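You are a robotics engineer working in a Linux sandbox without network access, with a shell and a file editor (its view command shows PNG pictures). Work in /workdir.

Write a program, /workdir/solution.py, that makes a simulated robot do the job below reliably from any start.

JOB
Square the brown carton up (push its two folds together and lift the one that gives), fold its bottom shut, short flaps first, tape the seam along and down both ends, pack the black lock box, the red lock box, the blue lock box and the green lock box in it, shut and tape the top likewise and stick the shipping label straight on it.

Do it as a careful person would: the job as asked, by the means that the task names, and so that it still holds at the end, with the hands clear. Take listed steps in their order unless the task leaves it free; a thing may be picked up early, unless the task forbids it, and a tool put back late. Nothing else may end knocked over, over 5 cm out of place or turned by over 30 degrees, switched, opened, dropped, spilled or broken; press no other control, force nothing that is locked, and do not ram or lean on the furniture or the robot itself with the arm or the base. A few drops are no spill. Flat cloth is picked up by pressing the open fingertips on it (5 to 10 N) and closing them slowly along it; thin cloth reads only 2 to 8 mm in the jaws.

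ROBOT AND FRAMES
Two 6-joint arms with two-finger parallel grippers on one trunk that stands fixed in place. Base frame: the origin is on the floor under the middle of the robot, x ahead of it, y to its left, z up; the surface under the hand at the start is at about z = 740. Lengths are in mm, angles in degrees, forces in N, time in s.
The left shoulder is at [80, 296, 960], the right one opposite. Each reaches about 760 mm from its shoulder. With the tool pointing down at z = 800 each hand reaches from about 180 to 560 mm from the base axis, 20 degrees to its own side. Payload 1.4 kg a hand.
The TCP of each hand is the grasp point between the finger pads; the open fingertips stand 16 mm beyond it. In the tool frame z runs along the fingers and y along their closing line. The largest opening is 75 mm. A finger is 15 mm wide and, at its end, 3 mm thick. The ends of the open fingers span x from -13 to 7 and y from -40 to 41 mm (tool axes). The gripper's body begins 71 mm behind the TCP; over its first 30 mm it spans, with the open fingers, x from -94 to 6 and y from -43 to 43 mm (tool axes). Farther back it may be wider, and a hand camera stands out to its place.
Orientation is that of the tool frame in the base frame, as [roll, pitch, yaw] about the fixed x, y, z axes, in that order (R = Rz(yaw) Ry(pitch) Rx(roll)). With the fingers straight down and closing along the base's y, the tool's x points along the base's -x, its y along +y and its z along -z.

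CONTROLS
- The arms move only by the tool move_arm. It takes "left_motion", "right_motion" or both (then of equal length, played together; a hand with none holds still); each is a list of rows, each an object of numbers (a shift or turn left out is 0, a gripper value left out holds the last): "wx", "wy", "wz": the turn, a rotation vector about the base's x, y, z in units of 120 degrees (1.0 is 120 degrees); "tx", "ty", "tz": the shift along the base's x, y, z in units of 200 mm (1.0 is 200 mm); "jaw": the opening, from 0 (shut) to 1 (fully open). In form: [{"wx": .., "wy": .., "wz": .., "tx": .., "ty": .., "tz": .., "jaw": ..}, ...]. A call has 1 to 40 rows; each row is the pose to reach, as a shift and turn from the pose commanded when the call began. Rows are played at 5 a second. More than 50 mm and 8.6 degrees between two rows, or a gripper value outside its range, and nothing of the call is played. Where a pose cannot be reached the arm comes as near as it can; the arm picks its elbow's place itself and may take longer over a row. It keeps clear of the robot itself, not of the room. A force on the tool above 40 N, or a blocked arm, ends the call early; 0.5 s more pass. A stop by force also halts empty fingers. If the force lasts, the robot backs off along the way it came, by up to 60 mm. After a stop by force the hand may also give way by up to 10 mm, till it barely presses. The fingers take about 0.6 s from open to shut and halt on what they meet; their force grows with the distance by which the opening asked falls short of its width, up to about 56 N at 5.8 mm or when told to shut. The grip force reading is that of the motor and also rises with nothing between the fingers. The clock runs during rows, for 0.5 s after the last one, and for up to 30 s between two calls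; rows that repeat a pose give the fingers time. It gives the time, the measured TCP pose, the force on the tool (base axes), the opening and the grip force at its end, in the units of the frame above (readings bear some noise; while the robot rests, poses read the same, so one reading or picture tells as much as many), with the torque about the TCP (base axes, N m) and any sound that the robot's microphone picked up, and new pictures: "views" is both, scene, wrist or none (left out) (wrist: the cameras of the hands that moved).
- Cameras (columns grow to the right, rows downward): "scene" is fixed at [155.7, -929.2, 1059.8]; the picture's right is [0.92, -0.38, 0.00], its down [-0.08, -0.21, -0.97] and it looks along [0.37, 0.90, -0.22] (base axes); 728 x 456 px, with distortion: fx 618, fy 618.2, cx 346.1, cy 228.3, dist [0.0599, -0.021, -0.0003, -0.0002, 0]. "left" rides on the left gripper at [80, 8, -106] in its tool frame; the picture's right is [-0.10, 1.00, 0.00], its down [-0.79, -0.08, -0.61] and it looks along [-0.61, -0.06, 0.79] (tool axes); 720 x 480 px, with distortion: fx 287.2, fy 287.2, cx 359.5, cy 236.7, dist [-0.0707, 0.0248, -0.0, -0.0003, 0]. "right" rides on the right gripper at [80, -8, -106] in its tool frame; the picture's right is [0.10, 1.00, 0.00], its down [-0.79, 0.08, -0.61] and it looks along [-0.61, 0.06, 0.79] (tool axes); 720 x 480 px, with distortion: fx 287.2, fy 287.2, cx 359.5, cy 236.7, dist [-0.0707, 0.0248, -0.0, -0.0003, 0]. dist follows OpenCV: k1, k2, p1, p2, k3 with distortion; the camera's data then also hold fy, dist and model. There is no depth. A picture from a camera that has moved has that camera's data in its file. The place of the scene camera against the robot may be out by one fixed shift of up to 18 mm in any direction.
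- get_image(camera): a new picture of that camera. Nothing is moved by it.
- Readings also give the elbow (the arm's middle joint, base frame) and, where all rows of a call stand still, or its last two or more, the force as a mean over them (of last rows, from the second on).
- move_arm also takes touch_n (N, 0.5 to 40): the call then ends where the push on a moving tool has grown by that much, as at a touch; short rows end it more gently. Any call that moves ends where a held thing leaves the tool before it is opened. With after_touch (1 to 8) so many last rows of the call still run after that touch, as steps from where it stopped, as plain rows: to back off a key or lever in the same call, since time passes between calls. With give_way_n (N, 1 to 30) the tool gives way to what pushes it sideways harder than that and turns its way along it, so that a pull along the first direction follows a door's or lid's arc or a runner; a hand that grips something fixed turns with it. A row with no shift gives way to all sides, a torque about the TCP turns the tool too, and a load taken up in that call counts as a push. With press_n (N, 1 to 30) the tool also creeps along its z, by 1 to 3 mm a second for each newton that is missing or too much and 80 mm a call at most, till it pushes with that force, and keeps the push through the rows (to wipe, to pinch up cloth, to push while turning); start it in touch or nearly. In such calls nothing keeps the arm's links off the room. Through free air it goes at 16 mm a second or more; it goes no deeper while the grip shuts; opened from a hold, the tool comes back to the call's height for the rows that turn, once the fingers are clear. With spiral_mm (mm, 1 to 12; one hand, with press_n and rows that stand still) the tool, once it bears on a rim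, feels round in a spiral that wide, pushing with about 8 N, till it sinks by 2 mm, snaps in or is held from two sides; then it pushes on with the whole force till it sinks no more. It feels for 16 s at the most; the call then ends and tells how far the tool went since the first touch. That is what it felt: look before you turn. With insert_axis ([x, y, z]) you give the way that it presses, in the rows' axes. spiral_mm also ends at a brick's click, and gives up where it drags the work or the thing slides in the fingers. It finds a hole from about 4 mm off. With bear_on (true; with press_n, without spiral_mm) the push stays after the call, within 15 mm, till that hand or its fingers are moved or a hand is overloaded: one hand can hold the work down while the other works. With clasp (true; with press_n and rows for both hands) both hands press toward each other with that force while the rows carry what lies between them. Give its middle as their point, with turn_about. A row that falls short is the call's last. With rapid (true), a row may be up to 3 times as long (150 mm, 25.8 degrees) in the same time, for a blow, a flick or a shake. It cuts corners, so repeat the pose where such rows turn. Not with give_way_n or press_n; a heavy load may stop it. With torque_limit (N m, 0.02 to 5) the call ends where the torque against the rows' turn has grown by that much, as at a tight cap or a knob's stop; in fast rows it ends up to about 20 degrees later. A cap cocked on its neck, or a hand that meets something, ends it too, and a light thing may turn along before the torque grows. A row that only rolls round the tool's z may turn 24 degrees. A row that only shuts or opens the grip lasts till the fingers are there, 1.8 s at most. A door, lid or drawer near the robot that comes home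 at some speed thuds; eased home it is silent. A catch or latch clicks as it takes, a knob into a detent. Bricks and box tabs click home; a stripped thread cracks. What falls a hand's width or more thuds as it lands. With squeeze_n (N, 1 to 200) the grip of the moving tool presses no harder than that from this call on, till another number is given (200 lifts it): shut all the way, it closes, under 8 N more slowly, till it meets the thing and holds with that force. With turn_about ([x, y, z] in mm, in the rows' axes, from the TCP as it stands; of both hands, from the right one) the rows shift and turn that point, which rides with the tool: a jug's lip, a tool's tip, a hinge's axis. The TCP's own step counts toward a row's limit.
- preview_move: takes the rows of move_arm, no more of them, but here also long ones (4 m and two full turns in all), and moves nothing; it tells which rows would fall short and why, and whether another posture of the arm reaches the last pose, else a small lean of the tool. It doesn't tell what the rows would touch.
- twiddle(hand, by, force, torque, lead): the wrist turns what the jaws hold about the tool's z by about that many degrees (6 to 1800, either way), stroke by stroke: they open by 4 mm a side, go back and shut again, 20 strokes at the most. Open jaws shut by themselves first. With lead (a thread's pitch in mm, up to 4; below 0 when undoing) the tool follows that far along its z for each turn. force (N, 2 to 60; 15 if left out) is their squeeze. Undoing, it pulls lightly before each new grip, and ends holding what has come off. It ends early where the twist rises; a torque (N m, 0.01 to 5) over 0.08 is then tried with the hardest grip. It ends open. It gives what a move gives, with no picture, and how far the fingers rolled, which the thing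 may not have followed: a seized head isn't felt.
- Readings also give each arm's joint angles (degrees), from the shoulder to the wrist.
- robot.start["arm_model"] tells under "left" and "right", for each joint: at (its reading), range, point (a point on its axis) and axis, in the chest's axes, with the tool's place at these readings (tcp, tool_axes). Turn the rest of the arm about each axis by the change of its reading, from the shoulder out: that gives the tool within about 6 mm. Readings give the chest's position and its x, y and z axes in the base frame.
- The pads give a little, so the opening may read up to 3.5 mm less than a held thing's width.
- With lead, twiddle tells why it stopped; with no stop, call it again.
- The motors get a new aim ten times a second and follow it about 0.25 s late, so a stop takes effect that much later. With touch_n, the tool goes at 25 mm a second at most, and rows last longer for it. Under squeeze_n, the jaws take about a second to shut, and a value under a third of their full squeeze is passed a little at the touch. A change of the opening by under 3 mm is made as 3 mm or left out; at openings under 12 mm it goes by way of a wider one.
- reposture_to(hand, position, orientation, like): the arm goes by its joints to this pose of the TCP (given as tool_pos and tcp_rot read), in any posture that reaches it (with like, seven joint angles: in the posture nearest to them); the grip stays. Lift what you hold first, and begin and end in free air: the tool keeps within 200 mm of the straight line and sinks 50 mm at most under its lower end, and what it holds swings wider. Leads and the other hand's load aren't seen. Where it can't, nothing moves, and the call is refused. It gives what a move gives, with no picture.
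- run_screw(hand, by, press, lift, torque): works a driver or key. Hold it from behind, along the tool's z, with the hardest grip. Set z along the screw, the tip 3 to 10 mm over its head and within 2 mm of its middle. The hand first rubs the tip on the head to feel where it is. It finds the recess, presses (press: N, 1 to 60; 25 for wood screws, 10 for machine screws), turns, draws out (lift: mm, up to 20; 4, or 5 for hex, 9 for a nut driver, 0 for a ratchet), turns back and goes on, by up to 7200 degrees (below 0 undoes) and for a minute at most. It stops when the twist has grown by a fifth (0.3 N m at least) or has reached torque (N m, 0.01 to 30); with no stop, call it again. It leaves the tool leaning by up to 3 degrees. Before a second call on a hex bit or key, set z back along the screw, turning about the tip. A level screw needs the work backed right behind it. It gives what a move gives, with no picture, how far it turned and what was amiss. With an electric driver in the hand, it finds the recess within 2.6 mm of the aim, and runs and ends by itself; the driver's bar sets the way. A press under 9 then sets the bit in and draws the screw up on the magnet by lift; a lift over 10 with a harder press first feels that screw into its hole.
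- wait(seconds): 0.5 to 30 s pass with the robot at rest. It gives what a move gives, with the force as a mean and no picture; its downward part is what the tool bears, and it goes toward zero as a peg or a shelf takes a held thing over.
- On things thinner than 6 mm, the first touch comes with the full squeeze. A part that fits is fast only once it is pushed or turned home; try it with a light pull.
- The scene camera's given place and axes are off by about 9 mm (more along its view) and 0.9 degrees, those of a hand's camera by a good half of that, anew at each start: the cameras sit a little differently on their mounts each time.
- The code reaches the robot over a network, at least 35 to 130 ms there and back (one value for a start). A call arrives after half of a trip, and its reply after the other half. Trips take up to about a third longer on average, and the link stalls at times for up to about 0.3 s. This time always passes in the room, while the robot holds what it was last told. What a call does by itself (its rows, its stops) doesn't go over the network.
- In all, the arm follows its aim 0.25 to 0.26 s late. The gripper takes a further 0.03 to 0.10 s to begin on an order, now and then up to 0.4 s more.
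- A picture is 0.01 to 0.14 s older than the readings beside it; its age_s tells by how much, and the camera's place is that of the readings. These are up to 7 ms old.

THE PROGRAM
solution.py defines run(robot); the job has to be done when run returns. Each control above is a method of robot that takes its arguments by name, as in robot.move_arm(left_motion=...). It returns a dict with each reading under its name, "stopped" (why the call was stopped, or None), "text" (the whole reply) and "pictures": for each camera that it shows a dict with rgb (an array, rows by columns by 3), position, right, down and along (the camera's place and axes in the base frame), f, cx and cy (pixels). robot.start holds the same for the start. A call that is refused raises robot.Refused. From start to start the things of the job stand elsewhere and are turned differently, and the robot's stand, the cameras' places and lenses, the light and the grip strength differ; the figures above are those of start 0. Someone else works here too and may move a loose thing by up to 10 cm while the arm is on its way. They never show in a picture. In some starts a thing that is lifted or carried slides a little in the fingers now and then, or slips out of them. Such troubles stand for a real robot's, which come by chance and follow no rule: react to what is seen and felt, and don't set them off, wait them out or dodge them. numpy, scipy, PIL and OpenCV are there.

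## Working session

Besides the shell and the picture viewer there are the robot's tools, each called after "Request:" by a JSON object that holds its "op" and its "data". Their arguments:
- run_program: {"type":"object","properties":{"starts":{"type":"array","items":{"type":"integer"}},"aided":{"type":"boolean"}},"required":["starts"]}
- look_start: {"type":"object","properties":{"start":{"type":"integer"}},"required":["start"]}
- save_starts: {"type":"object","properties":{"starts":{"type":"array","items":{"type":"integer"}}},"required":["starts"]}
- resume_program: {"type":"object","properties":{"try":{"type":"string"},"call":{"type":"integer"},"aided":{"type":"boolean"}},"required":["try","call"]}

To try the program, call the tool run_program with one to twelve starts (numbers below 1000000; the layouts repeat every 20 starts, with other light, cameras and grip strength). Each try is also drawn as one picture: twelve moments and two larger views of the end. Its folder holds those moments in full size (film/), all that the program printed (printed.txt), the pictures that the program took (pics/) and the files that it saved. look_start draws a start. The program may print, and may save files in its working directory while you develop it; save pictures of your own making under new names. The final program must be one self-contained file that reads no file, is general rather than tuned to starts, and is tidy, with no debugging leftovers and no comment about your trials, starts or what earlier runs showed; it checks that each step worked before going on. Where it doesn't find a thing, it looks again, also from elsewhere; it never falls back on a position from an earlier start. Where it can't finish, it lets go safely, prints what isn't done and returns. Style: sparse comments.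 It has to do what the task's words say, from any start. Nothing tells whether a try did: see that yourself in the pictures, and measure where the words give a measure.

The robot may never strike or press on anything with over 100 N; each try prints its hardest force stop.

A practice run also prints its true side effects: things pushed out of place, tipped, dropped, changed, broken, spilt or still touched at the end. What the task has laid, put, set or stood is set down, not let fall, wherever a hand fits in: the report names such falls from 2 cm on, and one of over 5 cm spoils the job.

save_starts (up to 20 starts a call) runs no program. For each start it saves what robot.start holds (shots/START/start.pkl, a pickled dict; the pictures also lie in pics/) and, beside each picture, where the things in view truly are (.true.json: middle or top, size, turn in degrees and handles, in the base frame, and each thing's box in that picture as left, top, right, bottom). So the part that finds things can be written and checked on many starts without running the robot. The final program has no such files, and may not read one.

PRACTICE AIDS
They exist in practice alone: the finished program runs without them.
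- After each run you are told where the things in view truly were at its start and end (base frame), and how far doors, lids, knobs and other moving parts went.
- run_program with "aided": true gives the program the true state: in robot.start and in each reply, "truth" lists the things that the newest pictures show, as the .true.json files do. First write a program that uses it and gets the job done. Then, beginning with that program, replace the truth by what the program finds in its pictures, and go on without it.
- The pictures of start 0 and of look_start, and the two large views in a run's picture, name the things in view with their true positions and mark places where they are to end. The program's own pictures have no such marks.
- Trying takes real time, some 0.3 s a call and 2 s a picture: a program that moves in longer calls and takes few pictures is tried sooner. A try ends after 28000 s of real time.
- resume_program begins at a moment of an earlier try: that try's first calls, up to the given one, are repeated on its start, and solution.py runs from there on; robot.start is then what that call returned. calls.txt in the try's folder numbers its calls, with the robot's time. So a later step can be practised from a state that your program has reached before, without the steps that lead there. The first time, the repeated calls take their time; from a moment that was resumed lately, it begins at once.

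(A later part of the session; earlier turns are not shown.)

```bash
cd /workdir; cat dev/job.py dev/fold.py
```

```text
FLAT_OUTLINE = [-122, -261, 0], [122, 110, 36]
TIP_CORNERS = np.array([[x, y, 16.] for x in (-7, 6.5) for y in (-3, 3)])


class Job(Boxes):
    def on_wall(self, angle, x, R):
        """The fingertips under the fold that rises, in the flat carton's frame."""
        angle = np.asarray(angle, float)
        c, s = np.cos(np.radians(angle)), np.sin(np.radians(angle))
        r, out = np.interp(angle, [0, 45, 90, 110], [154.5, 149, 142, 138]), np.interp(angle, [0, 6, 45, 90], [1, 6, 7, 6])
        p = np.stack([0 * c, -109.5 - r * c - out * s, 4 + r * s - out * c], -1)
        return tip_at(p + x * X, turn(X, np.interp(angle, [20, 90], [0, 10])) @ R)

    def plan_square(self, C):
        """A way for the left fingertips in between the layers and a place for the right ones, in the carton's frame."""
        tilt, side, roll, y = combinations([28, 36, 45], np.arange(-50, 31, 10), [90, -90], [10, 40, 70, 95])
        way = np.array([[-136, 0, 80], [-136, 0, 0], [-114, 0, 0], [-112, 0, 3]]) + y[:, None, None] * Y
        pins = tip_at(way, facing(0, tilt, side, roll)[:, None])
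        borne = np.flatnonzero(self.on_table(apply(C, way[:, -1])) > 8)
        bonus = 4 * (roll > 0) - tilt / 10 - np.abs(side + 15) / 8 - np.abs(y - 40) / 30
        left = self.ranked('left', C @ pins[borne], ('carton', 'table'), 0, bonus[borne], count=40)
        tilt, side, yaw, x = combinations([-10, 0, 10, 20, 30, 40], [3, 10], [-30, -15, 0, 15, 30], [-30, -15, 0, 15, 30])
        R = facing(yaw, tilt, side)
        arcs = self.on_wall([0, 0, 10, 30, 60, 90, 115, 135], x[:, None, None], R[:, None])
        arcs[:, :2, :3, 3] += [[0, -6, 90], [0, -6, 0]]
        right = self.ranked('right', C @ arcs, ('carton', 'table'), 0, -np.abs(yaw) / 6 - np.abs(tilt - 10) / 12 - np.abs(x + 15) / 20, count=40)
        score, i, j = self.pair({'left': C @ pins[borne][:, [0] + [3] * 7], 'right': C @ arcs}, {'left': left, 'right': right})
        print('square', placing(C), left[:1], right[:1], score)  # dev
        return (pins[borne[i]], x[j], R[j]) if score > 18 and self.plan_stand(carton_pose(*placing(C) - [6, 0, 0])) else None

    def flat_place(self):
        """A place to which the flat carton can be drawn and where, with few boxes moved, there is room to square it up."""
        C, blocks, fixed = self.flat, self.blocks, ('carton', 'platform', *COLOURS)
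        moves = np.transpose(combinations(np.arange(-100, 221, 20), np.arange(-100, 181, 20), np.arange(-60, 61, 10)))
        goals, lagging = (pose(apply(C, -75 * Y) + moves * [1, 1, 0], turn(Z, moves[:, 2] * share) @ C[:3, :3]) @ pose(75 * Y) for share in (1, .3))
        room, off = self.room_for(goals, *FLAT_OUTLINE, fixed), np.array([placing(G) for G in goals]) - FLAT_PLACE
        crowd = sum(self.box_gap(inv(goals) @ B, [block(pose(), *FLAT_OUTLINE)]) < 20 for B in self.boxes.values())
        cost = norm(moves * [1, 1, 2], axis=1) / 2 + norm(off * [1, .7, 2.5], axis=1) + 5 * np.maximum(np.abs(off[:, 2]) - 12, 0) + 40 * crowd
        usable = np.flatnonzero((room > 8) & (goals[:, 0, 3] > 448) & (self.on_table(apply(goals, [-122, 40, 0])) > 20))
        least, t = min(self.room_for(C, *FLAT_OUTLINE, fixed) - 2, 8), np.linspace(0, 1, 8)
        free = (goals[i] for i in usable[np.argsort((cost - 3 * np.minimum(room, 25))[usable])[:400]]
                if self.room_for(np.r_[blend(C, goals[i], t), blend(C, lagging[i], t)], *FLAT_OUTLINE, fixed).min() > least)
        self.blocks = {name: b for name, b in blocks.items() if name not in COLOURS}
        G = next((G for G, attempt in zip(free, range(10)) if self.plan_square(G) and self.plan_square(shifted(G, -12 * X))), None)
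        self.blocks = blocks
        return G

    def slide_flat(self):
        """Moves the boxes that are in the way, then the flat carton to a better place."""
        G = self.flat_place()
        if G is None:
            raise Failed('no room to square the carton up')
        way = [block(F, [-135, -275, 0], [130, 120, 36]) for F in blend(self.flat, G, [.3, .65, 1])]
        for colour in sorted(COLOURS, key=lambda c: self.box_gap(self.boxes[c], way)):
            if self.box_gap(self.boxes[colour], way) < 5 or not self.plan_square(G):
                self.move_box(colour, self.free_places(colour, [*way, block(G, [-190, -270, 0], [140, 150, 36])]))
        self.find_flat()
        if not near(self.flat, G, 8, 4):
            self.drag_flat(G)
            self.put_flat(G)
            self.find_flat()

    def drag_flat(self, G):
        """Spread fingertips, pressed on the flat carton, draw it to G."""
        C = self.flat
        azimuth, tilt, x, y = combinations(np.arange(-120, 121, 20), np.arange(-20, 61, 10), [-25, 0, 25], [-110, -75, -40])
        holds = inv(C) @ tip_at(apply(C, np.c_[x, y, 0 * x + 8]), facing(azimuth, tilt))
        ways = shifted(blend(C, G, [0, 0, .5, 1, 1]) @ holds[:, None], np.outer([50, 0, 0, 0, 50], Z))
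        ease = -np.abs(tilt) / 5 - np.hypot(x, y + 75) / 15
        self.park(*HANDS)
        found = [(score, h, i) for h in HANDS for score, i in self.ranked(h, ways, ('carton', 'table'), 70, ease, False, 8, 20)]
        if not found:
            raise Failed('the flat carton is out of reach')
        score, h, i = max(found)
        print('drag', placing(C), placing(G), h, score, azimuth[i], tilt[i], x[i], y[i])  # dev
        way, along = ways[i], unit(ways[i, 3, :3, 3] - ways[i, 1, :3, 3] + 1e-6)
        self.travel(**{h: way[0]}, jaw={h: 70})
        self.go(**{h: shifted(way[1], 3 * Z)}, speed=60)
        self.go(**{h: way[1]}, rows=4, push={h: -8 * Z})
        self.stay(h, push={h: 2 * along - 8 * Z})
        self.go(**{h: way[2:4]}, speed=40, spin=15, hold=1)
        for pull in (3.5, 5, 6.5, 8):
            if 4 < self.arms[h].lag @ along < 45:
                self.go(**{h: way[3]}, rows=3, push={h: pull * along - 8 * Z}, hold=1)
        self.stay(h, push={h: 0 * Z})
        self.go(**{h: way[4]})

    def skim(self, h, T, force, height):
        """Feels for the table at T, then holds the fingertips this far above it. Gives by how much the table seems higher than it is."""
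        self.go(**{h: shifted(T, [[0, 0, 40], [0, 0, 5]])}, speed=55)
        self.go(**{h: T}, rows=4, push={h: -force * Z})
        table = np.clip(self.arms[h].tip[2] - TABLE, -2, 5)
        self.go(**{h: shifted(T, (table + height + 4) * Z)}, rows=3, push={h: 0 * Z})
        self.go(**{h: shifted(T, (table + height) * Z)}, hold=1)
        print('skim', h, round(table, 1), self.arms[h].tip[2] - TABLE)  # dev
        return table

    def pin_down(self, pin, height):
        """The left fingertips slide in over the lower layer and press. Gives how high they then rest."""
        table = self.skim('left', pin[1], 12, height)
        self.go(left=shifted(pin[2], (table + height) * Z), speed=25)
        self.go(left=pin[3], rows=4, push={'left': -12 * Z})
        print('pin', height, round(table, 1), round(self.left.tip[2] - TABLE - table, 1), apply(inv(self.flat), self.left.tip))  # dev
        return self.left.tip[2] - TABLE - table

    def raise_walls(self, x, R, toward):
        """Lifts the far fold, over the upright until the walls stay square. False where they do not follow."""
        C, shape, squared = self.flat, carton_shape(True, FLAP), False
        at = lambda *angles: C @ self.on_wall(angles, x, R)
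        start = shifted(at(0)[0], -6 * C[:3, 1] - 3 * Z)
        edge = shifted(at(0), (self.skim('right', start, 6, 2) - 1) * Z)
        self.go(right=edge, speed=10, push={'right': 4 * unit((toward - start[:3, 3]) * [1, 1, 0])})
        self.go(right=at(6, 12, 20, 30), speed=35)
        self.go(right=at(40, 50, 60), speed=60, push={'right': C[:3, 1]})
        self.state()  # dev
        for hold in (55, 90, 120):
            self.go(right=at(*np.linspace(60, 138, 8)[1:]), speed=110, hold=hold, push={'right': -Z})
            self.go(left=self.left.goal, right=at(*np.linspace(138, 60, 8)[1:]), speed=70, hold=2, push={'right': 0 * Z}, views='wrist')
            views = self.seen()
            fits = [shape.fit(views, [*placing(C @ pose(WIDE / 2 * np.sin(np.radians(s)) * Y)), s, 0, 0, 0, 0]) for s in range(-28, 21, 8)]
            p, share, length = max(fits, key=lambda f: f[1] * f[2])
            print('walls', p, share, length, self.wall_angle())  # dev
            squared = share > .55 and length > 600
            if not squared or p[3] > -2:
                break
        if squared:
            self.shear = p[3]
            self.put_carton(carton_pose(*p[:3]))
        return squared

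    def square(self):
        """Holds the lower layer down and lifts the fold that gives; once more where the walls sink back."""
        height = 4.5
        for attempt in range(14):
            flat = self.carton is None
            if not flat:
                self.find_carton()
                self.flat = place(self.carton_place) @ pose(-WIDE / 2 * np.sin(np.radians(self.shear)) * Y)
                print('shear', self.shear)  # dev
                if self.shear > -4 - attempt / 2:
                    return
            plan, find = self.plan_square(self.flat), self.find_flat if flat else self.find_carton
            if plan is None and not flat:
                return
            if plan is None or flat and abs(placing(self.flat)[2]) > 21 + 4 * attempt + 15 * self.doubt:
                self.slide_flat()
                continue
            pin, x, R = plan
            self.make_room([block(self.flat, [-130, -115, 0], [155, 115, 36])])
            if not self.arrive({'left': self.flat @ pin[0], 'right': self.flat @ shifted(self.on_wall(0, x, R), [0, -6, 90])}, find, jaw={h: 0 for h in HANDS}):
                continue
            pin = self.flat @ pin
            rise = self.pin_down(pin, height)
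            squared = 1.3 < rise < 5.2 and self.raise_walls(x, R, pin[3, :3, 3])
            self.go(left=shifted(pin[3], -70 * pin[3, :3, 2]), right=self.above('right', 40), push={'left': 0 * Z})
            height += .9 * (rise < 1.3) - .8 * (rise > 5.2)
            if not squared:
                find()
        raise Failed('the carton cannot be squared up')

    def on_flap(self, side, angles, along, R, r=62.):
        """Tool poses with the shut fingertips on the outside of a flap."""
        F = self.carton @ flap_pose(side, np.asarray(angles, float))
        return tip_at(apply(F, np.stack(np.broadcast_arrays(6., along, r), -1)), R, [-1.5, 0, 12])

    def plan_stand(self, K, below=FLAP, sag=4.):
        """The carton's way from lying to standing at the work place, the hand for it and that hand's way."""
        goal, t = carton_pose(*placing(self.work), TALL / 2 + below), np.linspace(0, 1, 9)[1:]
        start = bearing(K[:3, 1]) - 90
        y, swing, roll, off = combinations([-50, -25, 0, 25, 50], [-55, -45, -30, -15, 0, 15, 30, 45, 55], [90, -90], [0, -10, -20])
        path = pose(blend(K, goal, t)[:, :3, 3], turn(Z, start + np.interp(t, [.2, 1], [0, wrap(bearing(goal[:3, 0]) - start, 180)])) @ turn(Y, 90 * t - 90))
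        path = shifted(path, (TABLE + np.interp(t, [.3, .6], [0, 15]) - apply(path[:, None], outline(below))[..., 2].min(-1))[:, None] * Z)
        end = pose(goal[:3, 3], path[-1:, :3, :3])
        grips = pose(y[:, None] * Y + 54 * Z, turn(X, swing) @ DOWN @ turn(Z, roll))
        first = K @ pose(flap_pose(0, 0)[:3, 3]) @ pose(54 * Z, turn(-Y, off)) @ pose(-54 * Z) @ grips
        carried = np.r_[path, end, end] @ flap_pose(0, np.r_[np.interp(t, [0, .4], [-12, -sag]), -sag, 0]) @ grips[:, None]
        ways = np.concatenate([(first @ pose(-55 * Z))[:, None], first[:, None], carried, carried[:, -1:] @ pose(-45 * Z)], 1)
        flaps, found = [b for name, b in carton_blocks(K, (0, 0, 0, 0), below).items() if 'flap' in name], []
        for h in HANDS:
            free = np.flatnonzero(np.min([block_gap(*self.arms[h].balls(first, 30), *b) for b in flaps], 0) > 2)
            bonus = (off / 4 - np.abs(y) / 20 - np.abs(swing) / 20)[free]
            found += [(score, h, free[i]) for score, i in self.ranked(h, ways[free], ('carton', *COLOURS), 20, bonus, count=40)]
        score, h, i = max(found, default=(-99, None, 0))
        self.info = round(score, 1), y[i], swing[i], roll[i], off[i]  # dev
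        return (path, h, ways[i]) if score > -3 else None

    def stand_up(self):
        """Takes the lying carton by its upper long flap, lets it swing under the hand and stands it at the work place."""
        plan = self.plan_stand(self.carton, self.below)
        if plan is None:
            if not self.shift_carton(self.work @ pose(36 * X)):
                raise Failed('no hold to stand the carton up by')
            return
        path, h, way = plan
        print('stand', h, self.info)  # dev
        self.make_room([block(K, *outline(self.below)[[0, -1]]) for K in path])
        self.park(self.other(h).hand)
        if not self.arrive({h: way[0]}, self.find_carton, jaw={h: 36}):
            return
        self.go(**{h: way[1]}, speed=60)
        self.stay(h, jaw={h: 0}, hold=4, squeeze_n=25)
        if 1 < self.arms[h].width < 6:
            self.put_carton(carton_pose(*placing(self.work), TALL / 2 + self.below), below=self.below)
            self.go(**{h: way[2:-3]}, speed=100, spin=30, hold=3)
            self.go(**{h: way[-3]}, speed=30)
            self.go(**{h: way[-2]}, spin=20, hold=2)
            self.state(self.arms[h].width)  # dev
            if self.arms[h].width < 1:
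                raise Failed('the carton has left the fingers')
        self.stay(h, jaw={h: 36}, hold=3)
        self.go(**{h: self.arms[h].goal @ pose(-45 * Z)}, speed=80)
        self.find_carton()

    def clasp(self, path, legs, goal, below, force=11.):
        """Takes the carton's end walls between two fingertips at the first of these frames and carries it through the others. False where out of reach."""
        azimuth, tilt, roll = combinations(np.arange(-60, 61, 15), np.arange(30, 80, 7), np.arange(0, 360, 15))
        ways, ranks, points = {}, {}, {}
        for h, s in SIDE.items():
            R = facing(azimuth - 90 * s, tilt, 0, roll)
            depth = s * R[:, 1] @ TIP_CORNERS.T
            points[h], depth = TIP_CORNERS[depth.argmin(1)], np.sort(depth, 1)
            holds = tip_at(s * LONG / 2 * Y, R, points[h])
            aside = shifted(holds, 25 * s * Y)
            ways[h] = np.concatenate([path @ holds[:, None], path[[0, -1]] @ aside[:, None]], 1)
            body = hand_balls(h, 0)
            off = s * apply(holds[:, None], body[:, :3])[..., 1] - body[:, 3] - LONG / 2
            free = np.flatnonzero((off > .1 * (16 - body[:, 2]) - 4).all(1))
            bonus = 6 * np.minimum(depth[:, 1] - depth[:, 0], 1.5) - np.abs(azimuth) / 20 - np.maximum(tilt - 58, 0)
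            ranks[h] = [(score, free[i]) for score, i in self.ranked(h, ways[h][free], ('carton', *self.packed), 0, bonus[free], count=40)]
        score, *chosen = self.pair(ways, ranks)
        if chosen[0] is None:
            return False
< truncated lines 235-250 >
... = TIP
        self.put_carton(goal, OPEN if below != self.below else self.flaps.values(), below)
        self.find_carton()
        return True

    def shift_carton(self, F):
        """Slides the carton over the table to a place."""
        height = max(self.carton[2, 3], TABLE + 70)
        start = place(self.carton_place)
        self.make_room([self.zone])
        return self.clasp(shifted(blend(start, F, [0, .5, 1]), (height - TABLE) * Z), [([1, 2], 2)], F @ inv(start) @ self.carton, self.below)

    def lay_down(self, pivot=-40.):
        """Lifts the standing carton off its middle, so that it swings over, and lays it down with its open end near."""
        goal = carton_pose(*placing(self.work @ pose(36 * X)))
        path = blend(self.carton @ pose(pivot * X), goal @ pose(-pivot * X, turn(Y, 90)), [0, .3, .4, 1, 1])
        path[1:-1, 2, 3] = TABLE + np.array([156, 178, 134])
        self.make_room([self.zone])
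        if not (self.clasp(path, [([1, 2], 8), ([3, 4], 0)], goal, 2) or self.shift_carton(self.work)):
            raise Failed('no hold to turn the carton by')

    def set_up(self):
        """Brings the carton to stand at the work place, with the end that is to be worked on up."""
        for attempt in range(8):
            if self.lying:
                self.stand_up()
            elif self.taped and self.below == FLAP:
                self.lay_down()
            elif near(place(self.carton_place), self.work, 45, 10) or not self.shift_carton(self.work):
                return
        raise Failed('the carton does not stand in its place')


SHORT_STEPS = np.array([-22, -22, 0, 20, 35, 50, 70, 90, 105, 118])
LONG_STEPS = np.array([-15, -15, 0, 15, 30, 44, 58, 74, 90])
PINCH_STEPS = np.array([0, 15, 27, 38, 45, 52])
HOLD_STEPS, HOLD_WIDTH = np.array([10, 10, 28, 45, 60, 75, 90]), 40
SPREAD = 70
FOOT = np.array([-52, 0, -16.5])
SHORT_FLAPS = ('carton inside', 'carton flap 090', 'carton flap 270')


class FoldJob(GunJob):
    def set_flaps(self, *flaps):
        self.put_carton(self.carton, flaps, self.below)

    def flap_ways(self, side, angles, along, both=False):
        """Ways of pushing a flap through these angles with the shut fingertips, or both spread along it, and how good each is."""
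        inward, sideways, roll, change = combinations(np.arange(-40, 41, 10), [0] if both else np.arange(-45, 46, 15),
                                                      np.arange(0, 360, 180 if both else 30), [0, .5])
        lean = 1 - change[:, None] * np.clip(angles / angles[-1], 0, 1)
        R = turn(Y, inward[:, None] * lean) @ turn(X, sideways[:, None] * lean) @ (DOWN @ turn(Z, roll))[:, None]
        ways = self.on_flap(side, angles, along, self.carton[:3, :3] @ turn(Z, side) @ R)
        ways[:, 0, 2, 3] += 45
        self.info = np.c_[inward, sideways, roll, change]  # dev
        return ways, -np.abs(inward - 25 + angles[2]) / 6 - np.abs(sideways) / 15

    def foot_ways(self, side):
        """Ways of pressing both short flaps down with the long edge of the fingers, leaving room for one long flap."""
        lean, way_round, skew, x = combinations(np.arange(-40, 41, 10), [90, -90], [-20, -10, 0, 10, 20], [-10, -20, -30])
        R = turn(Y, lean) @ turn(Z, way_round + skew) @ DOWN @ turn(Y, 34)
        feet = self.carton @ pose(R=turn(Z, side)) @ tip_at(x[:, None] * X + (TALL / 2 - 8) * Z, R, FOOT)
        return shifted(feet[:, None], np.array([95, 45, 0, 0, 0, 0, 30, 95])[:, None] * Z), -np.abs(lean) / 10 - np.abs(skew) / 10

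    def pinch_ways(self, side):
        """Ways of taking a flap by a corner, turning it inward and letting it go."""
        end, y, swing, roll = combinations([1, -1], [70, 80, 90, 98], np.arange(30, 81, 10), [90, -90])
        grips = pose(np.c_[0 * y, end * y, 0 * y + 56], turn(X, -end * swing) @ DOWN @ turn(Z, roll))
        ways = self.carton @ flap_pose(side, np.maximum(np.r_[0, PINCH_STEPS, PINCH_STEPS[2]], min(self.flaps[side], 45))) @ grips[:, None]
        ways[:, [0, -1]] = ways[:, [0, -1]] @ pose(-65 * Z)
        self.pinfo = np.c_[end, y, swing, roll]  # dev
        return ways, -np.abs(y - 80) / 10

    def hold_ways(self, side):
        """Ways of pressing the last flap down and holding both, a finger on either side of the seam."""
        tilt, way_round, y = combinations(np.arange(20, 61, 5), [90, -90], [40, 50, 60, 70, 80])
        R = self.carton[:3, :3] @ turn(-X, tilt) @ turn(Z, way_round) @ DOWN
        tips = apply(self.carton @ flap_pose(side, HOLD_STEPS), [3.5, 0, 55]) - (HOLD_WIDTH / 2 + 1.5) * self.carton[:3, :3] @ heading(side)
        tips[0, 2] += 45
        self.hinfo = np.c_[tilt, way_round, y]  # dev
        return tip_at(tips + y[:, None, None] * self.carton[:3, 1], R[:, None], [0, 0, 15]), -np.abs(tilt - 45) / 10 - y / 3

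    def bear(self, side, angle, force):
        return -force * (self.carton @ flap_pose(side, angle))[:3, 0]

    def plan_short(self):
        ways, ranks = {}, {}
        for h, side in zip(HANDS, (90, 270)):
            ways[h], bonus = self.flap_ways(side, SHORT_STEPS, 0, h == 'left')
            ranks[h] = self.ranked(h, ways[h], SHORT_FLAPS, SPREAD * (h == 'left'), bonus, count=60)
        score, i, j = self.pair(ways, ranks, (SPREAD, 0))
        if i is None:
            raise Failed('no room to fold the short flaps')
        print('short', score)  # dev
        return {'left': ways['left'][i], 'right': ways['right'][j]}

    def fold_short(self):
        """Both short flaps are pushed over at once, so that the forces cancel; spread fingers keep the walls square."""
        for attempt in range(4):
            self.set_up()
            ways = self.plan_short()
            at = lambda k: {h: ways[h][k] for h in HANDS}
            if self.arrive(at(0), self.find_carton, jaw={'left': SPREAD, 'right': 0}):
                break
        else:
            raise Failed('the carton does not stay in its place')
        self.go(**at(1), speed=80)
        self.go(**at(2), speed=40)
        for k, force in enumerate((4.5, 4.5, 4.5, 3.5, 2.5, 2.5, 2.5), 3):
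            push = {h: self.bear(side, SHORT_STEPS[k], force) for h, side in zip(HANDS, (90, 270))}
            self.go(**at(k), speed=45, push=push, hold=1 + 15 * (k == len(SHORT_STEPS) - 1))
            self.state(self.count, SHORT_STEPS[k], self.left.exerted(), self.right.exerted())  # dev
        self.go(**at([8, 7, 6]), speed=70, push={h: 0 * Z for h in HANDS})
        self.go(**{h: self.above(h, 60) for h in HANDS})
        self.set_flaps(0, 70, 0, 70)
        self.find_carton()

    def plan_long(self):
        """The long flap that goes first, the left hand's way with it, and the right hand's way onto the short flaps."""
        options, flaps = [], dict(self.flaps)
        for side in [side for side in (0, 180) if flaps[180 - side] < flaps[side] + 18]:
            (ways, bonus), (feet, ease) = self.pinch_ways(side), self.foot_ways(side)
            swept = [block(self.carton @ flap_pose(180 - side, a), [-2, -LONG / 2, 0], [2, LONG / 2, FLAP]) for a in range(10, 91, 10)]
            gap = np.min([block_gap(*self.left.balls(ways[:, 5], 4), *b) for b in swept], 0)
            ways, bonus = ways[gap > 3], (bonus + np.minimum(gap, 12) - 12)[gap > 3]
            self.pinfo = np.c_[self.pinfo, gap][gap > 3]  # dev
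            self.set_flaps(-5, 98, -5, 98)
            ranks = {'left': self.ranked('left', ways, ('carton inside', f'carton flap {side:03}'), 4, bonus, most=6, count=80)}
            self.set_flaps(*np.roll([42, 90, -10, 90], side // 90))
            ranks['right'] = self.ranked('right', feet, SHORT_FLAPS, 0, ease, most=8, count=40)
            self.set_flaps(*flaps.values())
            score, i, j = self.pair({'right': feet, 'left': ways[:, [0, 1, 1, 2, 3, 4, 4, 4]]}, ranks)
            if i is not None:
                options.append((score, side, ways[i], feet[j]))
                print('   pinch', side, round(score, 1), self.pinfo[i], [round(s, 1) for s, k in ranks['left'] if k == i])  # dev
        if not options:
            raise Failed('no room to fold the long flaps')
        print('long', [o[:2] for o in options])  # dev
        return max(options, key=lambda o: o[0])[1:]

    def fold_long(self):
        """The right hand keeps the short flaps down while the left turns a long one over them; then the last one follows."""
        for attempt in range(4):
            self.set_up()
            side, pinch, foot = self.plan_long()
            if self.arrive({'left': pinch[0], 'right': foot[0]}, self.find_carton, jaw={'right': 0, 'left': 30}):
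                break
        else:
            raise Failed('the carton does not stay in its place')
        self.right.point = FOOT
        self.go(left=pinch[1], right=foot[1], speed=60)
        self.go(left=pinch[1], right=foot[2], speed=40, push={'right': -4 * Z}, jaw={'left': 0}, squeeze_n=40, hold=2)
        self.state(self.count, 'foot', self.right.exerted(), self.left.width)  # dev
        crease = inv(self.left.now) @ self.carton @ flap_pose(side, 0)
        crease[1, 3] = 0
        self.go(left=pinch[2:5], spin=20, push={'left': -3 * Z}, hold=1)
        if not 1 < self.left.width < 6:
            raise Failed('the first long flap is not in the fingers')
        self.go(right=foot[-1], speed=80, push={'right': 0 * Z})
        self.right.point = TIP
        self.go(left=pinch[5], spin=20, hold=1)
        self.state(self.count, 'turned')  # dev
        self.set_flaps(*np.roll([45, 88, 0, 88], side // 90))
        self.follow_pinch(side, crease)
        way, hold = self.plan_last(side)
        self.push_last(side, way, pinch, crease)
        if not self.taped:
            self.draw_square(180 - side)
        self.go(left=pinch[4:2:-1], spin=25, push={'left': 0 * Z})
        self.stay('left', jaw={'left': 26}, hold=2)
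        self.go(left=pinch[7], speed=60)
        self.state(self.count, 'let go')  # dev
        self.set_flaps(*np.roll([28, 90, 90, 90], side // 90))
        self.hold_shut(side, self.carton @ hold)
        self.go(right=self.above('right', 60), push={'right': 0 * Z})
        self.state(self.count, 'held', self.left.exerted())  # dev

    def plan_last(self, side):
        """In the carton's frame: the right fingertips' way on the flap opposite, and the left ones' way to hold both down."""
        other = 180 - side
        ways, bonus = zip(*[self.flap_ways(other, LONG_STEPS, y * (1 - other / 90)) for y in (-5, -20, -35)])
        ways, bonus = np.concatenate(ways), np.concatenate([b - 2 * k for k, b in enumerate(bonus)])
        ranks = {'right': self.ranked('right', ways, SHORT_FLAPS + (f'carton flap {other:03}', f'carton wall {other}'), 0, bonus, False, 8, 120)}
        holds, bonus = self.hold_ways(side)
        ranks['left'] = self.ranked('left', holds, 'carton', HOLD_WIDTH, bonus)
        score, i, j = self.pair({'left': holds, 'right': ways[:, [-1] * len(HOLD_STEPS)]}, ranks, (HOLD_WIDTH, 0))
        if i is None:
            raise Failed('no room to fold the last flap')
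        print('last', score, self.hinfo[i], self.info[j % len(self.info)], j // len(self.info))  # dev
        return inv(self.carton) @ ways[j], inv(self.carton) @ holds[i]

    def follow_pinch(self, side, crease):
        """Takes the carton's place from the crease of the flap in the left fingers."""
        C = self.left.now @ crease
        K = place([*C[:2, 3], bearing(C[:3, 1]) - 90 - side], self.carton[2, 3]) @ pose(-WIDE / 2 * heading(side))
        self.put_carton(K, self.flaps.values(), self.below)

    def push_last(self, side, way, pinch, crease):
        """The fingertips stay a little ahead of the flap. Where it lags they press harder, and the first flap is rocked to free it."""
        last, force, k, stuck = 180 - side, 7., 3, 0
        self.travel(right=self.carton @ way[0])
        self.go(right=self.carton @ way[1], speed=80)
        self.go(right=self.carton @ way[2], speed=40)
        for step in range(16):
            push = self.bear(last, LONG_STEPS[k], force)
            self.go(left=pinch[(5, 5, 4, 6, 6, 4)[stuck % 6]], right=self.carton @ way[k], speed=45, spin=20,
                    push={'right': push, 'left': -push * [1, 1, 0] - 3 * Z}, hold=1)
            self.follow_pinch(side, crease)
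            x, y, z = apply(inv(self.carton @ flap_pose(last, LONG_STEPS[k])), apply(self.right.now, [-1.5, 0, 12]))
            lag = np.degrees(np.arctan2(x - 6, z))
            self.state(self.count, LONG_STEPS[k], 'lag', round(lag), 'r', round(z), round(force, 1), placing(self.carton), self.left.exerted(), self.right.exerted())  # dev
            force = np.clip(force + lag / 6, 6, 11)
            k, stuck = (k + 1, 0) if lag < 8 else (k, stuck + 1)
            if k == len(way):
                return self.stay('right', push={'right': -10 * Z})
        raise Failed('the last flap does not fold')

    def draw_square(self, side):
        """The fingertips on the last flap draw its wall along until the corners are square."""
        skew = np.radians(np.clip(self.shear + .5, -1.8, 1.8)) * WIDE * (side / 90 - 1)
        along = np.sign(skew) * self.carton[:3, 1]
        before = (self.right.tip - self.left.tip) @ along
        for step in range(6 * (abs(skew) > 1)):
            self.go(right=shifted(self.right.goal, 4 * along), rows=2, hold=1)
            self.state(self.count, 'draw', round(skew, 1), round((self.right.tip - self.left.tip) @ along - before, 1))  # dev
            if (self.right.tip - self.left.tip) @ along - before > abs(skew):
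                break

    def hold_shut(self, side, way):
        self.travel(left=way[0], jaw={'left': HOLD_WIDTH})
        self.go(left=way[1:3], speed=60)
        for k, force in enumerate((3.5, 6, 6.5), 3):
            self.go(left=way[k], speed=45, push={'left': self.bear(side, HOLD_STEPS[k], force)})
            self.state(self.count, self.left.exerted())  # dev
        self.go(left=way[-1], speed=30, push={'left': -15 * Z}, hold=2)

    def press_shut(self):
        """Presses both long flaps down where they have been folded before."""
        ways, bonus = self.hold_ways(0)
        ways = shifted(ways[:, -1:], np.array([60, 0])[:, None] * Z)
        found = self.ranked('left', ways, 'carton', HOLD_WIDTH, bonus)
        if not found:
            raise Failed('the carton is out of reach')
        self.travel(left=ways[found[0][1], 0], jaw={'left': HOLD_WIDTH})
        self.go(left=ways[found[0][1], 1], speed=30, push={'left': -15 * Z}, hold=2)

    def fold(self):
        """Ends with the left hand holding the upper end shut."""
        if min(self.flaps[0], self.flaps[180]) > 55:
            self.press_shut()
        else:
            if min(self.flaps[90], self.flaps[270]) < 55 and max(self.flaps[0], self.flaps[180]) < 20:
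                self.fold_short()
            self.fold_long()
        self.set_flaps(*SHUT)
        self.find_carton(hands=('right',))
        if not self.shut:
            raise Failed('the flaps are not down')
```

```bash
cd /workdir; cat dev/gun.py dev/main.py
```

```text
ROLLER, GUN_MASS = np.array([148., -53.5, 30.]), .44
TAPE_DEPTH, STEADY_WIDTH = 62, 36
WORK_GRIP = pose([-47, -19, 24], facing(0, 25, 0, 180))
GUN_BALLS = np.array([[35 + 38 * np.cos(a), 7 + 38 * np.sin(a), z, 18] for a in np.arange(0, 6.2, .63) for z in (17, 43)] +
                     [[x, -19, 29, 20] for x in (-135, -105, -75, -45)] +
                     [[x, y, z, 13] for x, y in ((148, -53.5), (126, -37), (104, -25)) for z in (13, 30, 47)])
GUN_MIDDLE, GUN_TAIL = np.array([20., -8, 28]), np.array([-132., -19, 30])
GUN_TOUCHES = np.array([[x, -19 + 10 * s, 30, *s * Y] for x in (-130, -85) for s in (1, -1)] +
                       [[*[35, 7, 28] + 55 * heading(a), *heading(a)] for a in (70, 110, 150, 250, 280)] + [[105, -49, 14, *heading(-100)]])


def gun_on(S, along, up, lean):
    """The gun with its roller's axle at a place over the seam S, leaning forward from the upright."""
    along, up, lean = np.broadcast_arrays(along, up, np.asarray(lean, float))
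    return S @ pose(np.stack([along, 0 * along, up], -1), turn(Y, lean) @ np.array([[0, -1, 0], [0, 0, 1], [-1, 0, 0.]])) @ pose(-ROLLER)


def gun_ways(F, grip):
    T = F @ grip
    return np.stack([T @ pose(-65 * Z), T, shifted(T, 35 * Z)], -3)


def flip_way(F):
    """The hand's way that lifts the overturned gun at F by its tail, swings it through and lays it over its nose; and where it then lies."""
    rise, Q = np.radians([68, 52, 36, 20, 6]), F @ inv(OVERTURNED) @ pose(apply(OVERTURNED, GUN_TAIL) * [1, 1, 0])
    along, up = np.r_[-5, 0, 0, 0, 60, 284 * np.cos(rise) - 50, 220], np.r_[86, 21, 170, 325, 310, 284 * np.sin(rise), 95]
    way = pose(np.c_[along, 0 * along, up], facing(0, np.r_[5, 5, 26, 48, np.linspace(20, 12, 7)]))
    return Q[..., None, :, :] @ way, Q @ pose(232 * X, turn(Z, 180)) @ pose(-GUN_TAIL * [1, 1, 0])


class GunJob(Job):
    gun_used = False

    def grasp_gun(self, way, squeeze=200):
        """Shuts the fingers on the handle at way[1]. False where the gun is no longer where it was, or is missed."""
        there = self.arrive({'right': way[0]}, self.find_gun, jaw={'right': 50})
        self.home = self.home if self.gun_used else self.gun
        if not there:
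            return False
        self.go(right=way[1], speed=70, hold=1)
        self.stay('right', jaw={'right': 0}, hold=4, squeeze_n=squeeze, views='wrist')
        if not 18 < self.right.width < 26:
            self.stay('right', jaw={'right': 50}, hold=2)
            self.go(right=way[0], speed=100)
            return False
        self.gun_used = True
        return True

    def take_gun(self, grip):
        way, arm = gun_ways(self.gun, grip), self.right
        if not self.grasp_gun(way):
            return False
        self.grip, self.carrying = grip, 'gun'
        self.seat = self.gun_seat()
        arm.hold(grip, GUN_BALLS, GUN_MIDDLE, GUN_MASS)
        arm.point = apply(inv(grip), ROLLER)
        self.blocks = {name: b for name, b in self.blocks.items() if not name.startswith('gun')}
        self.go(right=way[2], speed=60, hold=1)
        return True

    def gun_seat(self):
        """Where the hand's camera sees the gun, against its place in the fingers."""
        F = self.right.now @ inv(self.grip)
        seen = GUN.carried(self.seen(False), F, [8, .5, 6, .5, .3, .5], [[x, 0, z, 0, 0, 0] for x in (0, -10, 10) for z in (0, -8)])[0]
        print('   in hand gun', (inv(F) @ seen)[:3, 3])  # dev
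        self.show_gun()  # dev
        return (inv(F) @ seen)[:3, 3]

    def lay_gun(self, F):
        way = gun_ways(F, self.grip)
        self.travel(right=way[2], hold=1)
        if self.right.width < 15:
            raise Failed('the tape gun has left the fingers')
        self.go(right=way[1], speed=40)
        self.put_gun(F)
        self.release('right', 50)
        self.go(right=way[0], speed=100)
        self.find_gun()

    def flip_gun(self):
        """Turns the overturned gun right side up: it pivots in a light grip, and is held fast only while it is swung."""
        (way, goal), arm = flip_way(self.gun), self.right
        print('flip', self.count, placing(self.gun))  # dev
        if not self.grasp_gun(way, 15):
            return
        arm.hold(pose(), NOTHING, 0 * Z, GUN_MASS)
        with suppress(Stopped):
            self.go(right=way[2:4], speed=70, spin=20, hold=4)
            self.show_gun(False)  # dev
            self.stay('right', jaw={'right': 0}, hold=2)
            self.go(right=way[4], speed=60, spin=20, hold=2)
            self.show_gun(False)  # dev
            self.go(right=way[5], speed=30)
            self.show_gun(False)  # dev
        self.put_gun(goal)
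        arm.drop()
        if arm.width > 15:
            self.stay('right', jaw={'right': 0}, hold=2, squeeze_n=15)
            self.go(right=way[6:10], speed=70, hold=1)
            self.show_gun(False)  # dev
            self.release('right', 50)
            self.go(right=way[10], speed=100)
        self.find_gun()

    def gun_room(self, F):
        """How far the gun at these places stays from other things and the work place, and inside the table's edge."""
        P = apply(F[..., None, :, :], GUN_BALLS[::2, :3])
        room, edge = np.min([block_gap(P, 18, *b) for b in [self.zone, *self.besides('gun')]], 0), self.on_table(P)
        return np.where((edge[..., :10].min(-1) > 20) & (edge.min(-1) > -30), room, -1)

    def handy(self, F, least=20):
        """Those of the places at which the gun is out of the way and can be taken for work or, overturned, be flipped; best first."""
        room, ways = self.gun_room(F), gun_ways(F, WORK_GRIP)
        if self.overturned:
            ways, goals = flip_way(F)
            room = np.minimum(room, self.gun_room(goals))
        bonus = np.minimum(room, 70) / 10 - norm(F[:, :3, 3] - self.home[:3, 3], axis=1) / 60
        return F[room > least][[i for score, i in self.ranked('right', ways[room > least], ('gun', 'table'), 50, bonus[room > least])]]

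    def gun_places(self):
        x, y, yaw = combinations(np.arange(100, 561, 20), np.arange(-680, -329, 20), np.arange(-60, 121, 10))
        F = pose(np.c_[x, y, 0 * x + TABLE], turn(Z, yaw))
        return self.handy(F @ pose(R=turn(Z, -90)) @ OVERTURNED if self.overturned else F)

    def move_gun(self, places):
        x, tilt, roll = np.transpose([(-70, 0, 0), (-66, 15, 0), (-64, 30, 0), (-64, 44, 0), (-47, 25, 180), (-47, 10, 180), (-47, -5, 180), (-50, -20, 180)])
        grips = pose(np.c_[x, 0 * x - 19, 0 * x + 24], facing(0, tilt, 0, roll))
        if self.overturned:
            grips = pose([-12, -38, 56], turn(X, 180)) @ shifted(grips, -12 * X * (tilt == 0)[:, None])
        holds = lambda F: np.reshape(self.ranked('right', gun_ways(F, grips), ('gun', 'table'), 50, -np.abs(tilt) / 10), (-1, 2))
        for attempt in range(8):
            found = holds(self.gun)
            k, j = combinations(np.arange(len(found)), np.arange(len(places)))
            score, i = found[k, 0], found[k, 1].astype(int)
            best = len(k) and self.ranked('right', gun_ways(places[j], grips[i]), ('gun', 'table'), 50, score - j / 10, count=20)
            if best:
                n = best[0][1]
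                print('move gun', placing(places[j[n]]), x[i[n]], tilt[i[n]], roll[i[n]], best[0][0])  # dev
                if self.take_gun(grips[i[n]]):
                    return self.lay_gun(places[j[n]])
                continue
            worth = lambda F: 20 + holds(F)[:, 0].max(initial=-20) - abs(norm(apply(F, [-100, -19, 0])[:2] - [60, -300]) - 330) / 4
            touches = GUN_TOUCHES if self.overturned else GUN_TOUCHES[:-1]
            plan = len(places) and self.plan_nudge('gun', self.gun, GUN_MIDDLE, GUN_BALLS, touches, [40, 80, 140], worth, min(worth(self.gun), 10) - 5 * self.doubt)
            if not plan:
                break
            self.gun_used = True
            self.nudge(plan, self.put_gun, self.find_gun)
        raise Failed('the tape gun cannot be moved')

    def topple_gun(self):
        """Tips the gun off its edge, onto its back if there is room."""
        F = self.gun
        middle = [35, 7, 29] + 35 * F[2, :3]
        touches = np.array([[*middle + 27 * out, *out] for out in (Z, -Z)])
        plan = self.plan_nudge('gun', F, middle, GUN_BALLS, touches, [70], lambda G: (F - G)[:3, 3] @ F[:3, 2] / 5, -99)
        self.nudge(plan, self.put_gun, self.find_gun) if plan else self.find_gun()

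    def right_gun(self):
        for attempt in range(8):
            if self.gun[2, 2] > .5:
                return
            self.park('left')
            if not self.overturned:
                self.topple_gun()
            elif len(self.handy(self.gun[None], 5)):
                self.flip_gun()
            else:
                self.move_gun(self.gun_places())
        raise Failed('the tape gun does not lie right side up')

    def ready_gun(self):
        """Shifts the gun on the table where it is in the way or the hand cannot take it for work as it lies."""
        self.right_gun()
        found = self.ranked('right', gun_ways(self.gun, WORK_GRIP)[None], ('gun', 'table'), 50)
        if not found or found[0][0] < 4 or self.gun_room(self.gun) < -5:
            self.move_gun(self.gun_places())

    def return_gun(self):
        x, y, yaw = combinations([0, -12, 12], [0, -12, 12], [0, -10, 10])
        order = np.argsort(np.abs(x) + np.abs(y) + np.abs(yaw))
        for attempt in range(3):
            self.right_gun()
            if near(self.gun, self.home, 25, 15):
                return
            self.move_gun((self.home @ pose(np.c_[x, y, 0 * x], turn(Z, yaw)))[order])
        raise Failed('the tape gun is not back in its place')

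    def fetch_gun(self):
        for attempt in range(4):
            self.ready_gun()
            if self.take_gun(WORK_GRIP):
                return
        raise Failed('the tape gun cannot be taken')

    def roll(self, s, z, lean, force, give=0., speed=35, **options):
        """One step of the gun's roller round the carton. Contact shifts the surface's place by up to give, the readings correct the drift."""
        S, force, held = self.seam, np.asarray(force, float), self.left.tip
        change = np.abs(force - self.right.push @ S[:3, :3]) @ [1, 0, .5]
        counter = np.array([-.7 * force[0], -apply(inv(S), held)[1] / 130 * abs(force[0]), -20])
        self.go(left=self.left.goal, right=gun_on(S @ pose(self.bias + self.trim), s, z, lean) @ self.grip, speed=speed, spin=15, hold=1,
                rows=int(change), push={'right': S[:3, :3] @ force, 'left': S[:3, :3] @ counter}, **options)
        self.seam = S @ pose((self.left.tip - held) @ S[:3, 0] * X)
        err = apply(inv(self.seam), self.right.tip) - [s, 0, z] - self.bias
        if norm(err) < 25:
            self.bias = np.clip(self.bias + np.clip(err, -give, give) * (force != 0), -14, 14)
            self.trim = np.clip(self.trim - .6 * err * (force == 0), -12, 12)
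        self.state(self.count, s, z, round(lean), 'F', self.right.exerted() @ S[:3, :3], 'err', err, 'bias', self.bias, 'trim', self.trim, 'slid', apply(inv(self.carton), self.seam[:3, 3])[1].round(1))  # dev
        self.sounds += [word for word in str(self.reply.get('heard')).split(', ') if word in ('rip', 'snap')]
        return err

    def steady(self, rights):
        """The left fingertips, spread so that it cannot spin, press the carton down beside the seam, clear of these poses of the right hand."""
        along, azimuth, tilt, roll = combinations([60, 72, 84], np.arange(90, 141, 10), [30, 40, 50, 60, 70], [0, 180])
        T = self.seam @ tip_at(np.c_[along, 0 * along - 55, 0 * along], facing(azimuth, tilt, 0, roll))
        ways = shifted(T[:, None], np.array([30, 0])[:, None] * Z)
        found = self.ranked('left', ways, 'carton', STEADY_WIDTH, -tilt / 6)
        if not found:
            raise Failed('the carton cannot be steadied')
        score, i = np.array(found).T
        i = i.astype(int)
        with self.left.supposing(push=-20 * Z), self.right.supposing(push=0 * Z):
            gap = np.min([self.arm_gap(T[i], right[None], (STEADY_WIDTH, None)) for right in rights], 0)
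        k = np.argmax(np.minimum(gap, 16) + score / 2)
        print('steady', gap[k], score[k], along[i[k]], azimuth[i[k]], tilt[i[k]], roll[i[k]])  # dev
        self.go(left=shifted(self.left.goal, 25 * Z), push={'left': 0 * Z}, speed=50)
        self.travel(left=ways[i[k], 0], jaw={'left': STEADY_WIDTH})
        self.go(left=shifted(T[i[k]], 2 * Z), speed=50)
        self.go(left=T[i[k]], speed=5, push={'left': -14 * Z})
        self.state(self.count, 'steady', self.left.exerted(), apply(inv(self.seam), self.left.tip))  # dev

    def tape(self, last):
        """Up one end, along the seam and down the other, where leaning back brings the blade onto the tape.
        The end counts as taped where the strip is whole, or is the last one."""
        self.seam = self.carton @ pose((TALL / 2 + 2) * Z, turn(Z, 90))
        self.bias, self.trim, self.sounds = -4.5 * Z, np.zeros(3), []
        self.travel(right=gun_on(self.seam, -160, -55, 0) @ self.grip, hold=1, views='wrist')
        if self.right.width < 15 or norm(self.gun_seat() - self.seat) > 4.5:
            raise Failed('the tape gun has slid in the fingers')
        self.roll(-140, -TAPE_DEPTH, 0, 0 * X)
        self.roll(-134, -TAPE_DEPTH, 0, 0 * X)
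        self.roll(-127, -TAPE_DEPTH, 0, 1.5 * X, 8)
        for z, give in ((-TAPE_DEPTH, 3), (-45, 1), (-28, 1)):
            self.roll(-125, z, 0, 5.5 * X, give)
        begun, self.sounds = 'rip' in self.sounds, []
        if self.roll(-125, -11, 0, 5.5 * X)[0] < 10:
            self.roll(-126, -10, 1, 0 * X)
            self.roll(-124, 20, 2, 0 * X)
            self.roll(-100, 20, 4, 0 * X)
            self.roll(-98, 13, 5, -2 * Z, 8)
        stops = np.array([-98, -75, -50, -35, -20, 10, 40, 70, 96])
        leans = np.interp(stops, [-100, -20, 100], [5, 10, 39])
        gaps = self.arm_gap(self.left.goal[None], gun_on(self.seam, stops, 12, leans) @ self.grip)
        for k, (s, lean) in enumerate(zip(stops, leans)):
            if k == np.clip(np.argmax(gaps < 8), 3, 5):
                self.steady(gun_on(self.seam @ pose(self.bias + self.trim), [60, 108, 134, 125, 128], [12, 17, 5, -62, -62], [30, 42, 45, 47, 31]) @ self.grip)
            self.roll(s, 12, lean, -6 * Z, 2)
        self.roll(108, 17, 42, 0 * X)
        self.bias[0] = 0
        for attempt in range(3):
            self.roll(135, 14, 44, 0 * X)
            if self.roll(136, -11, 46, 0 * X)[2] < 10:
                break
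            self.seam, self.trim[2] = self.seam @ pose(10 * X), 0
        self.roll(126, -11, 47, -1.5 * X, 8)
        for z in (-11, -28):
            self.roll(125, z, 47, -6 * X, 2)
        whole, self.sounds = begun and 'snap' not in self.sounds and len(self.sounds) > 6, []
        for z in (-45, -TAPE_DEPTH):
            self.roll(125, z, 47, -6 * X, 2)
        whole &= 'rip' in self.sounds
        for s, lean in ((125, 41), (126, 36), (128, 31)):
            self.roll(s, -TAPE_DEPTH, lean, -5 * X)
            if self.sounds[-1:] == ['snap']:
                break
        self.taped += bool(whole) or last
        self.roll(135, -TAPE_DEPTH, lean, 0 * X)
        self.go(right=gun_on(self.seam, [160, 160], [-55, 40], [38, 25]) @ self.grip)
        self.go(left=self.above('left', 30), push={'left': 0 * Z}, speed=60)


class Packer(LabelJob):
    def back_off(self, h):
        arm, height = self.arms[h], 70
        if arm.load is None:
            arm.point = TIP
            if arm.gripping:
                self.stay(h, jaw={h: arm.width + 24}, hold=2)
        if self.carton is not None and (np.abs(apply(inv(self.carton), arm.tip)[:2]) < [WIDE / 2, LONG / 2]).all():
            height = max(height, self.carton[2, 3] + TALL / 2 + FLAP + 30 - arm.tip[2])
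        for goal in (lambda: self.above(h, 15) @ pose(-15 * Z), lambda: self.above(h, height)):
            with suppress(Failed):
                self.go(**{h: goal()}, speed=60)

    def recover(self):
        """Takes the force off, backs both hands away, sets down what they hold and finds what may have moved."""
        thing, lost = self.carrying, False
        h = 'left' if self.left.load else 'right'
        self.stay(*HANDS, push={h: 0 * Z for h in HANDS}, hold=3)
        if thing not in (None, 'label') and self.arms[h].width < 15:
            F = place(placing(self.arms[h].now @ inv(self.grip)))
            self.put_gun(F @ ON_EDGE[0]) if thing == 'gun' else self.put_box(thing, F)
            self.release(h, 0)
            lost = True
        for hand in HANDS:
            self.back_off(hand)
        if self.carton is not None:
            with suppress(Failed):
                self.inspect_carton()
        if thing == 'gun':
            self.find_gun() if lost else self.lay_gun(self.gun)
        elif thing in COLOURS:
            self.seek_box(thing) if lost else self.set_box(h, self.boxes[thing])
        self.park(*HANDS)

    def seal(self, end):
        """Folds the upper end shut and tapes it; once more where the tape broke."""
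        for last in (False, True):
            if self.taped == end:
                self.ready_gun()
                self.find_carton()
                self.set_up()
                self.fold()
                self.fetch_gun()
                self.tape(last)
                self.lay_gun(self.gun)
        self.find_carton()
        print('sealed', self.taped, self.shut)  # dev
        if not self.shut:
            self.taped = end
            raise Failed('the tape does not hold')

    def turn_over(self):
        self.ready_gun()
        self.set_up()

    def steps(self):
        return (('looking the table over', self.survey), ('making room', self.choose_work_place), ('squaring the carton up', self.square),
                ('standing it on end', self.set_up), ('folding and taping the bottom', partial(self.seal, 0)), ('turning it over', self.turn_over),
                ('packing the boxes', self.pack), ('folding and taping the top', partial(self.seal, 1)), ('labelling', self.put_label_on),
                ('putting the tape gun back', self.return_gun), ('clearing the hands', lambda: self.park(*HANDS)))

    def work_through(self):
        steps, trouble = self.steps(), (Failed, self.robot.Refused)
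        for k, (name, step) in enumerate(steps):
            if not self.first <= k < self.last: continue  # dev
            for self.doubt in range(5):
                try:
                    print('STEP', k, name, self.count, self.reply['time'], round(time.process_time()))  # dev
                    step()
                    break
                except trouble as reason:
                    print(f'Trouble with {name}: {reason}')
                    print('TROUBLE at', self.count)  # dev
                for retry in range(2):
                    with suppress(*trouble):
                        self.recover()
                        break
                    print('RECOVERY failed', self.count)  # dev
            else:
                with suppress(*trouble):
                    if self.carrying == 'label':
                        self.put_label_back()
                    self.park(*HANDS)
                return print('Not done: ' + ', '.join(name for name, step in steps[k:]))
        print('DONE', self.count, self.reply['time'])  # dev
```

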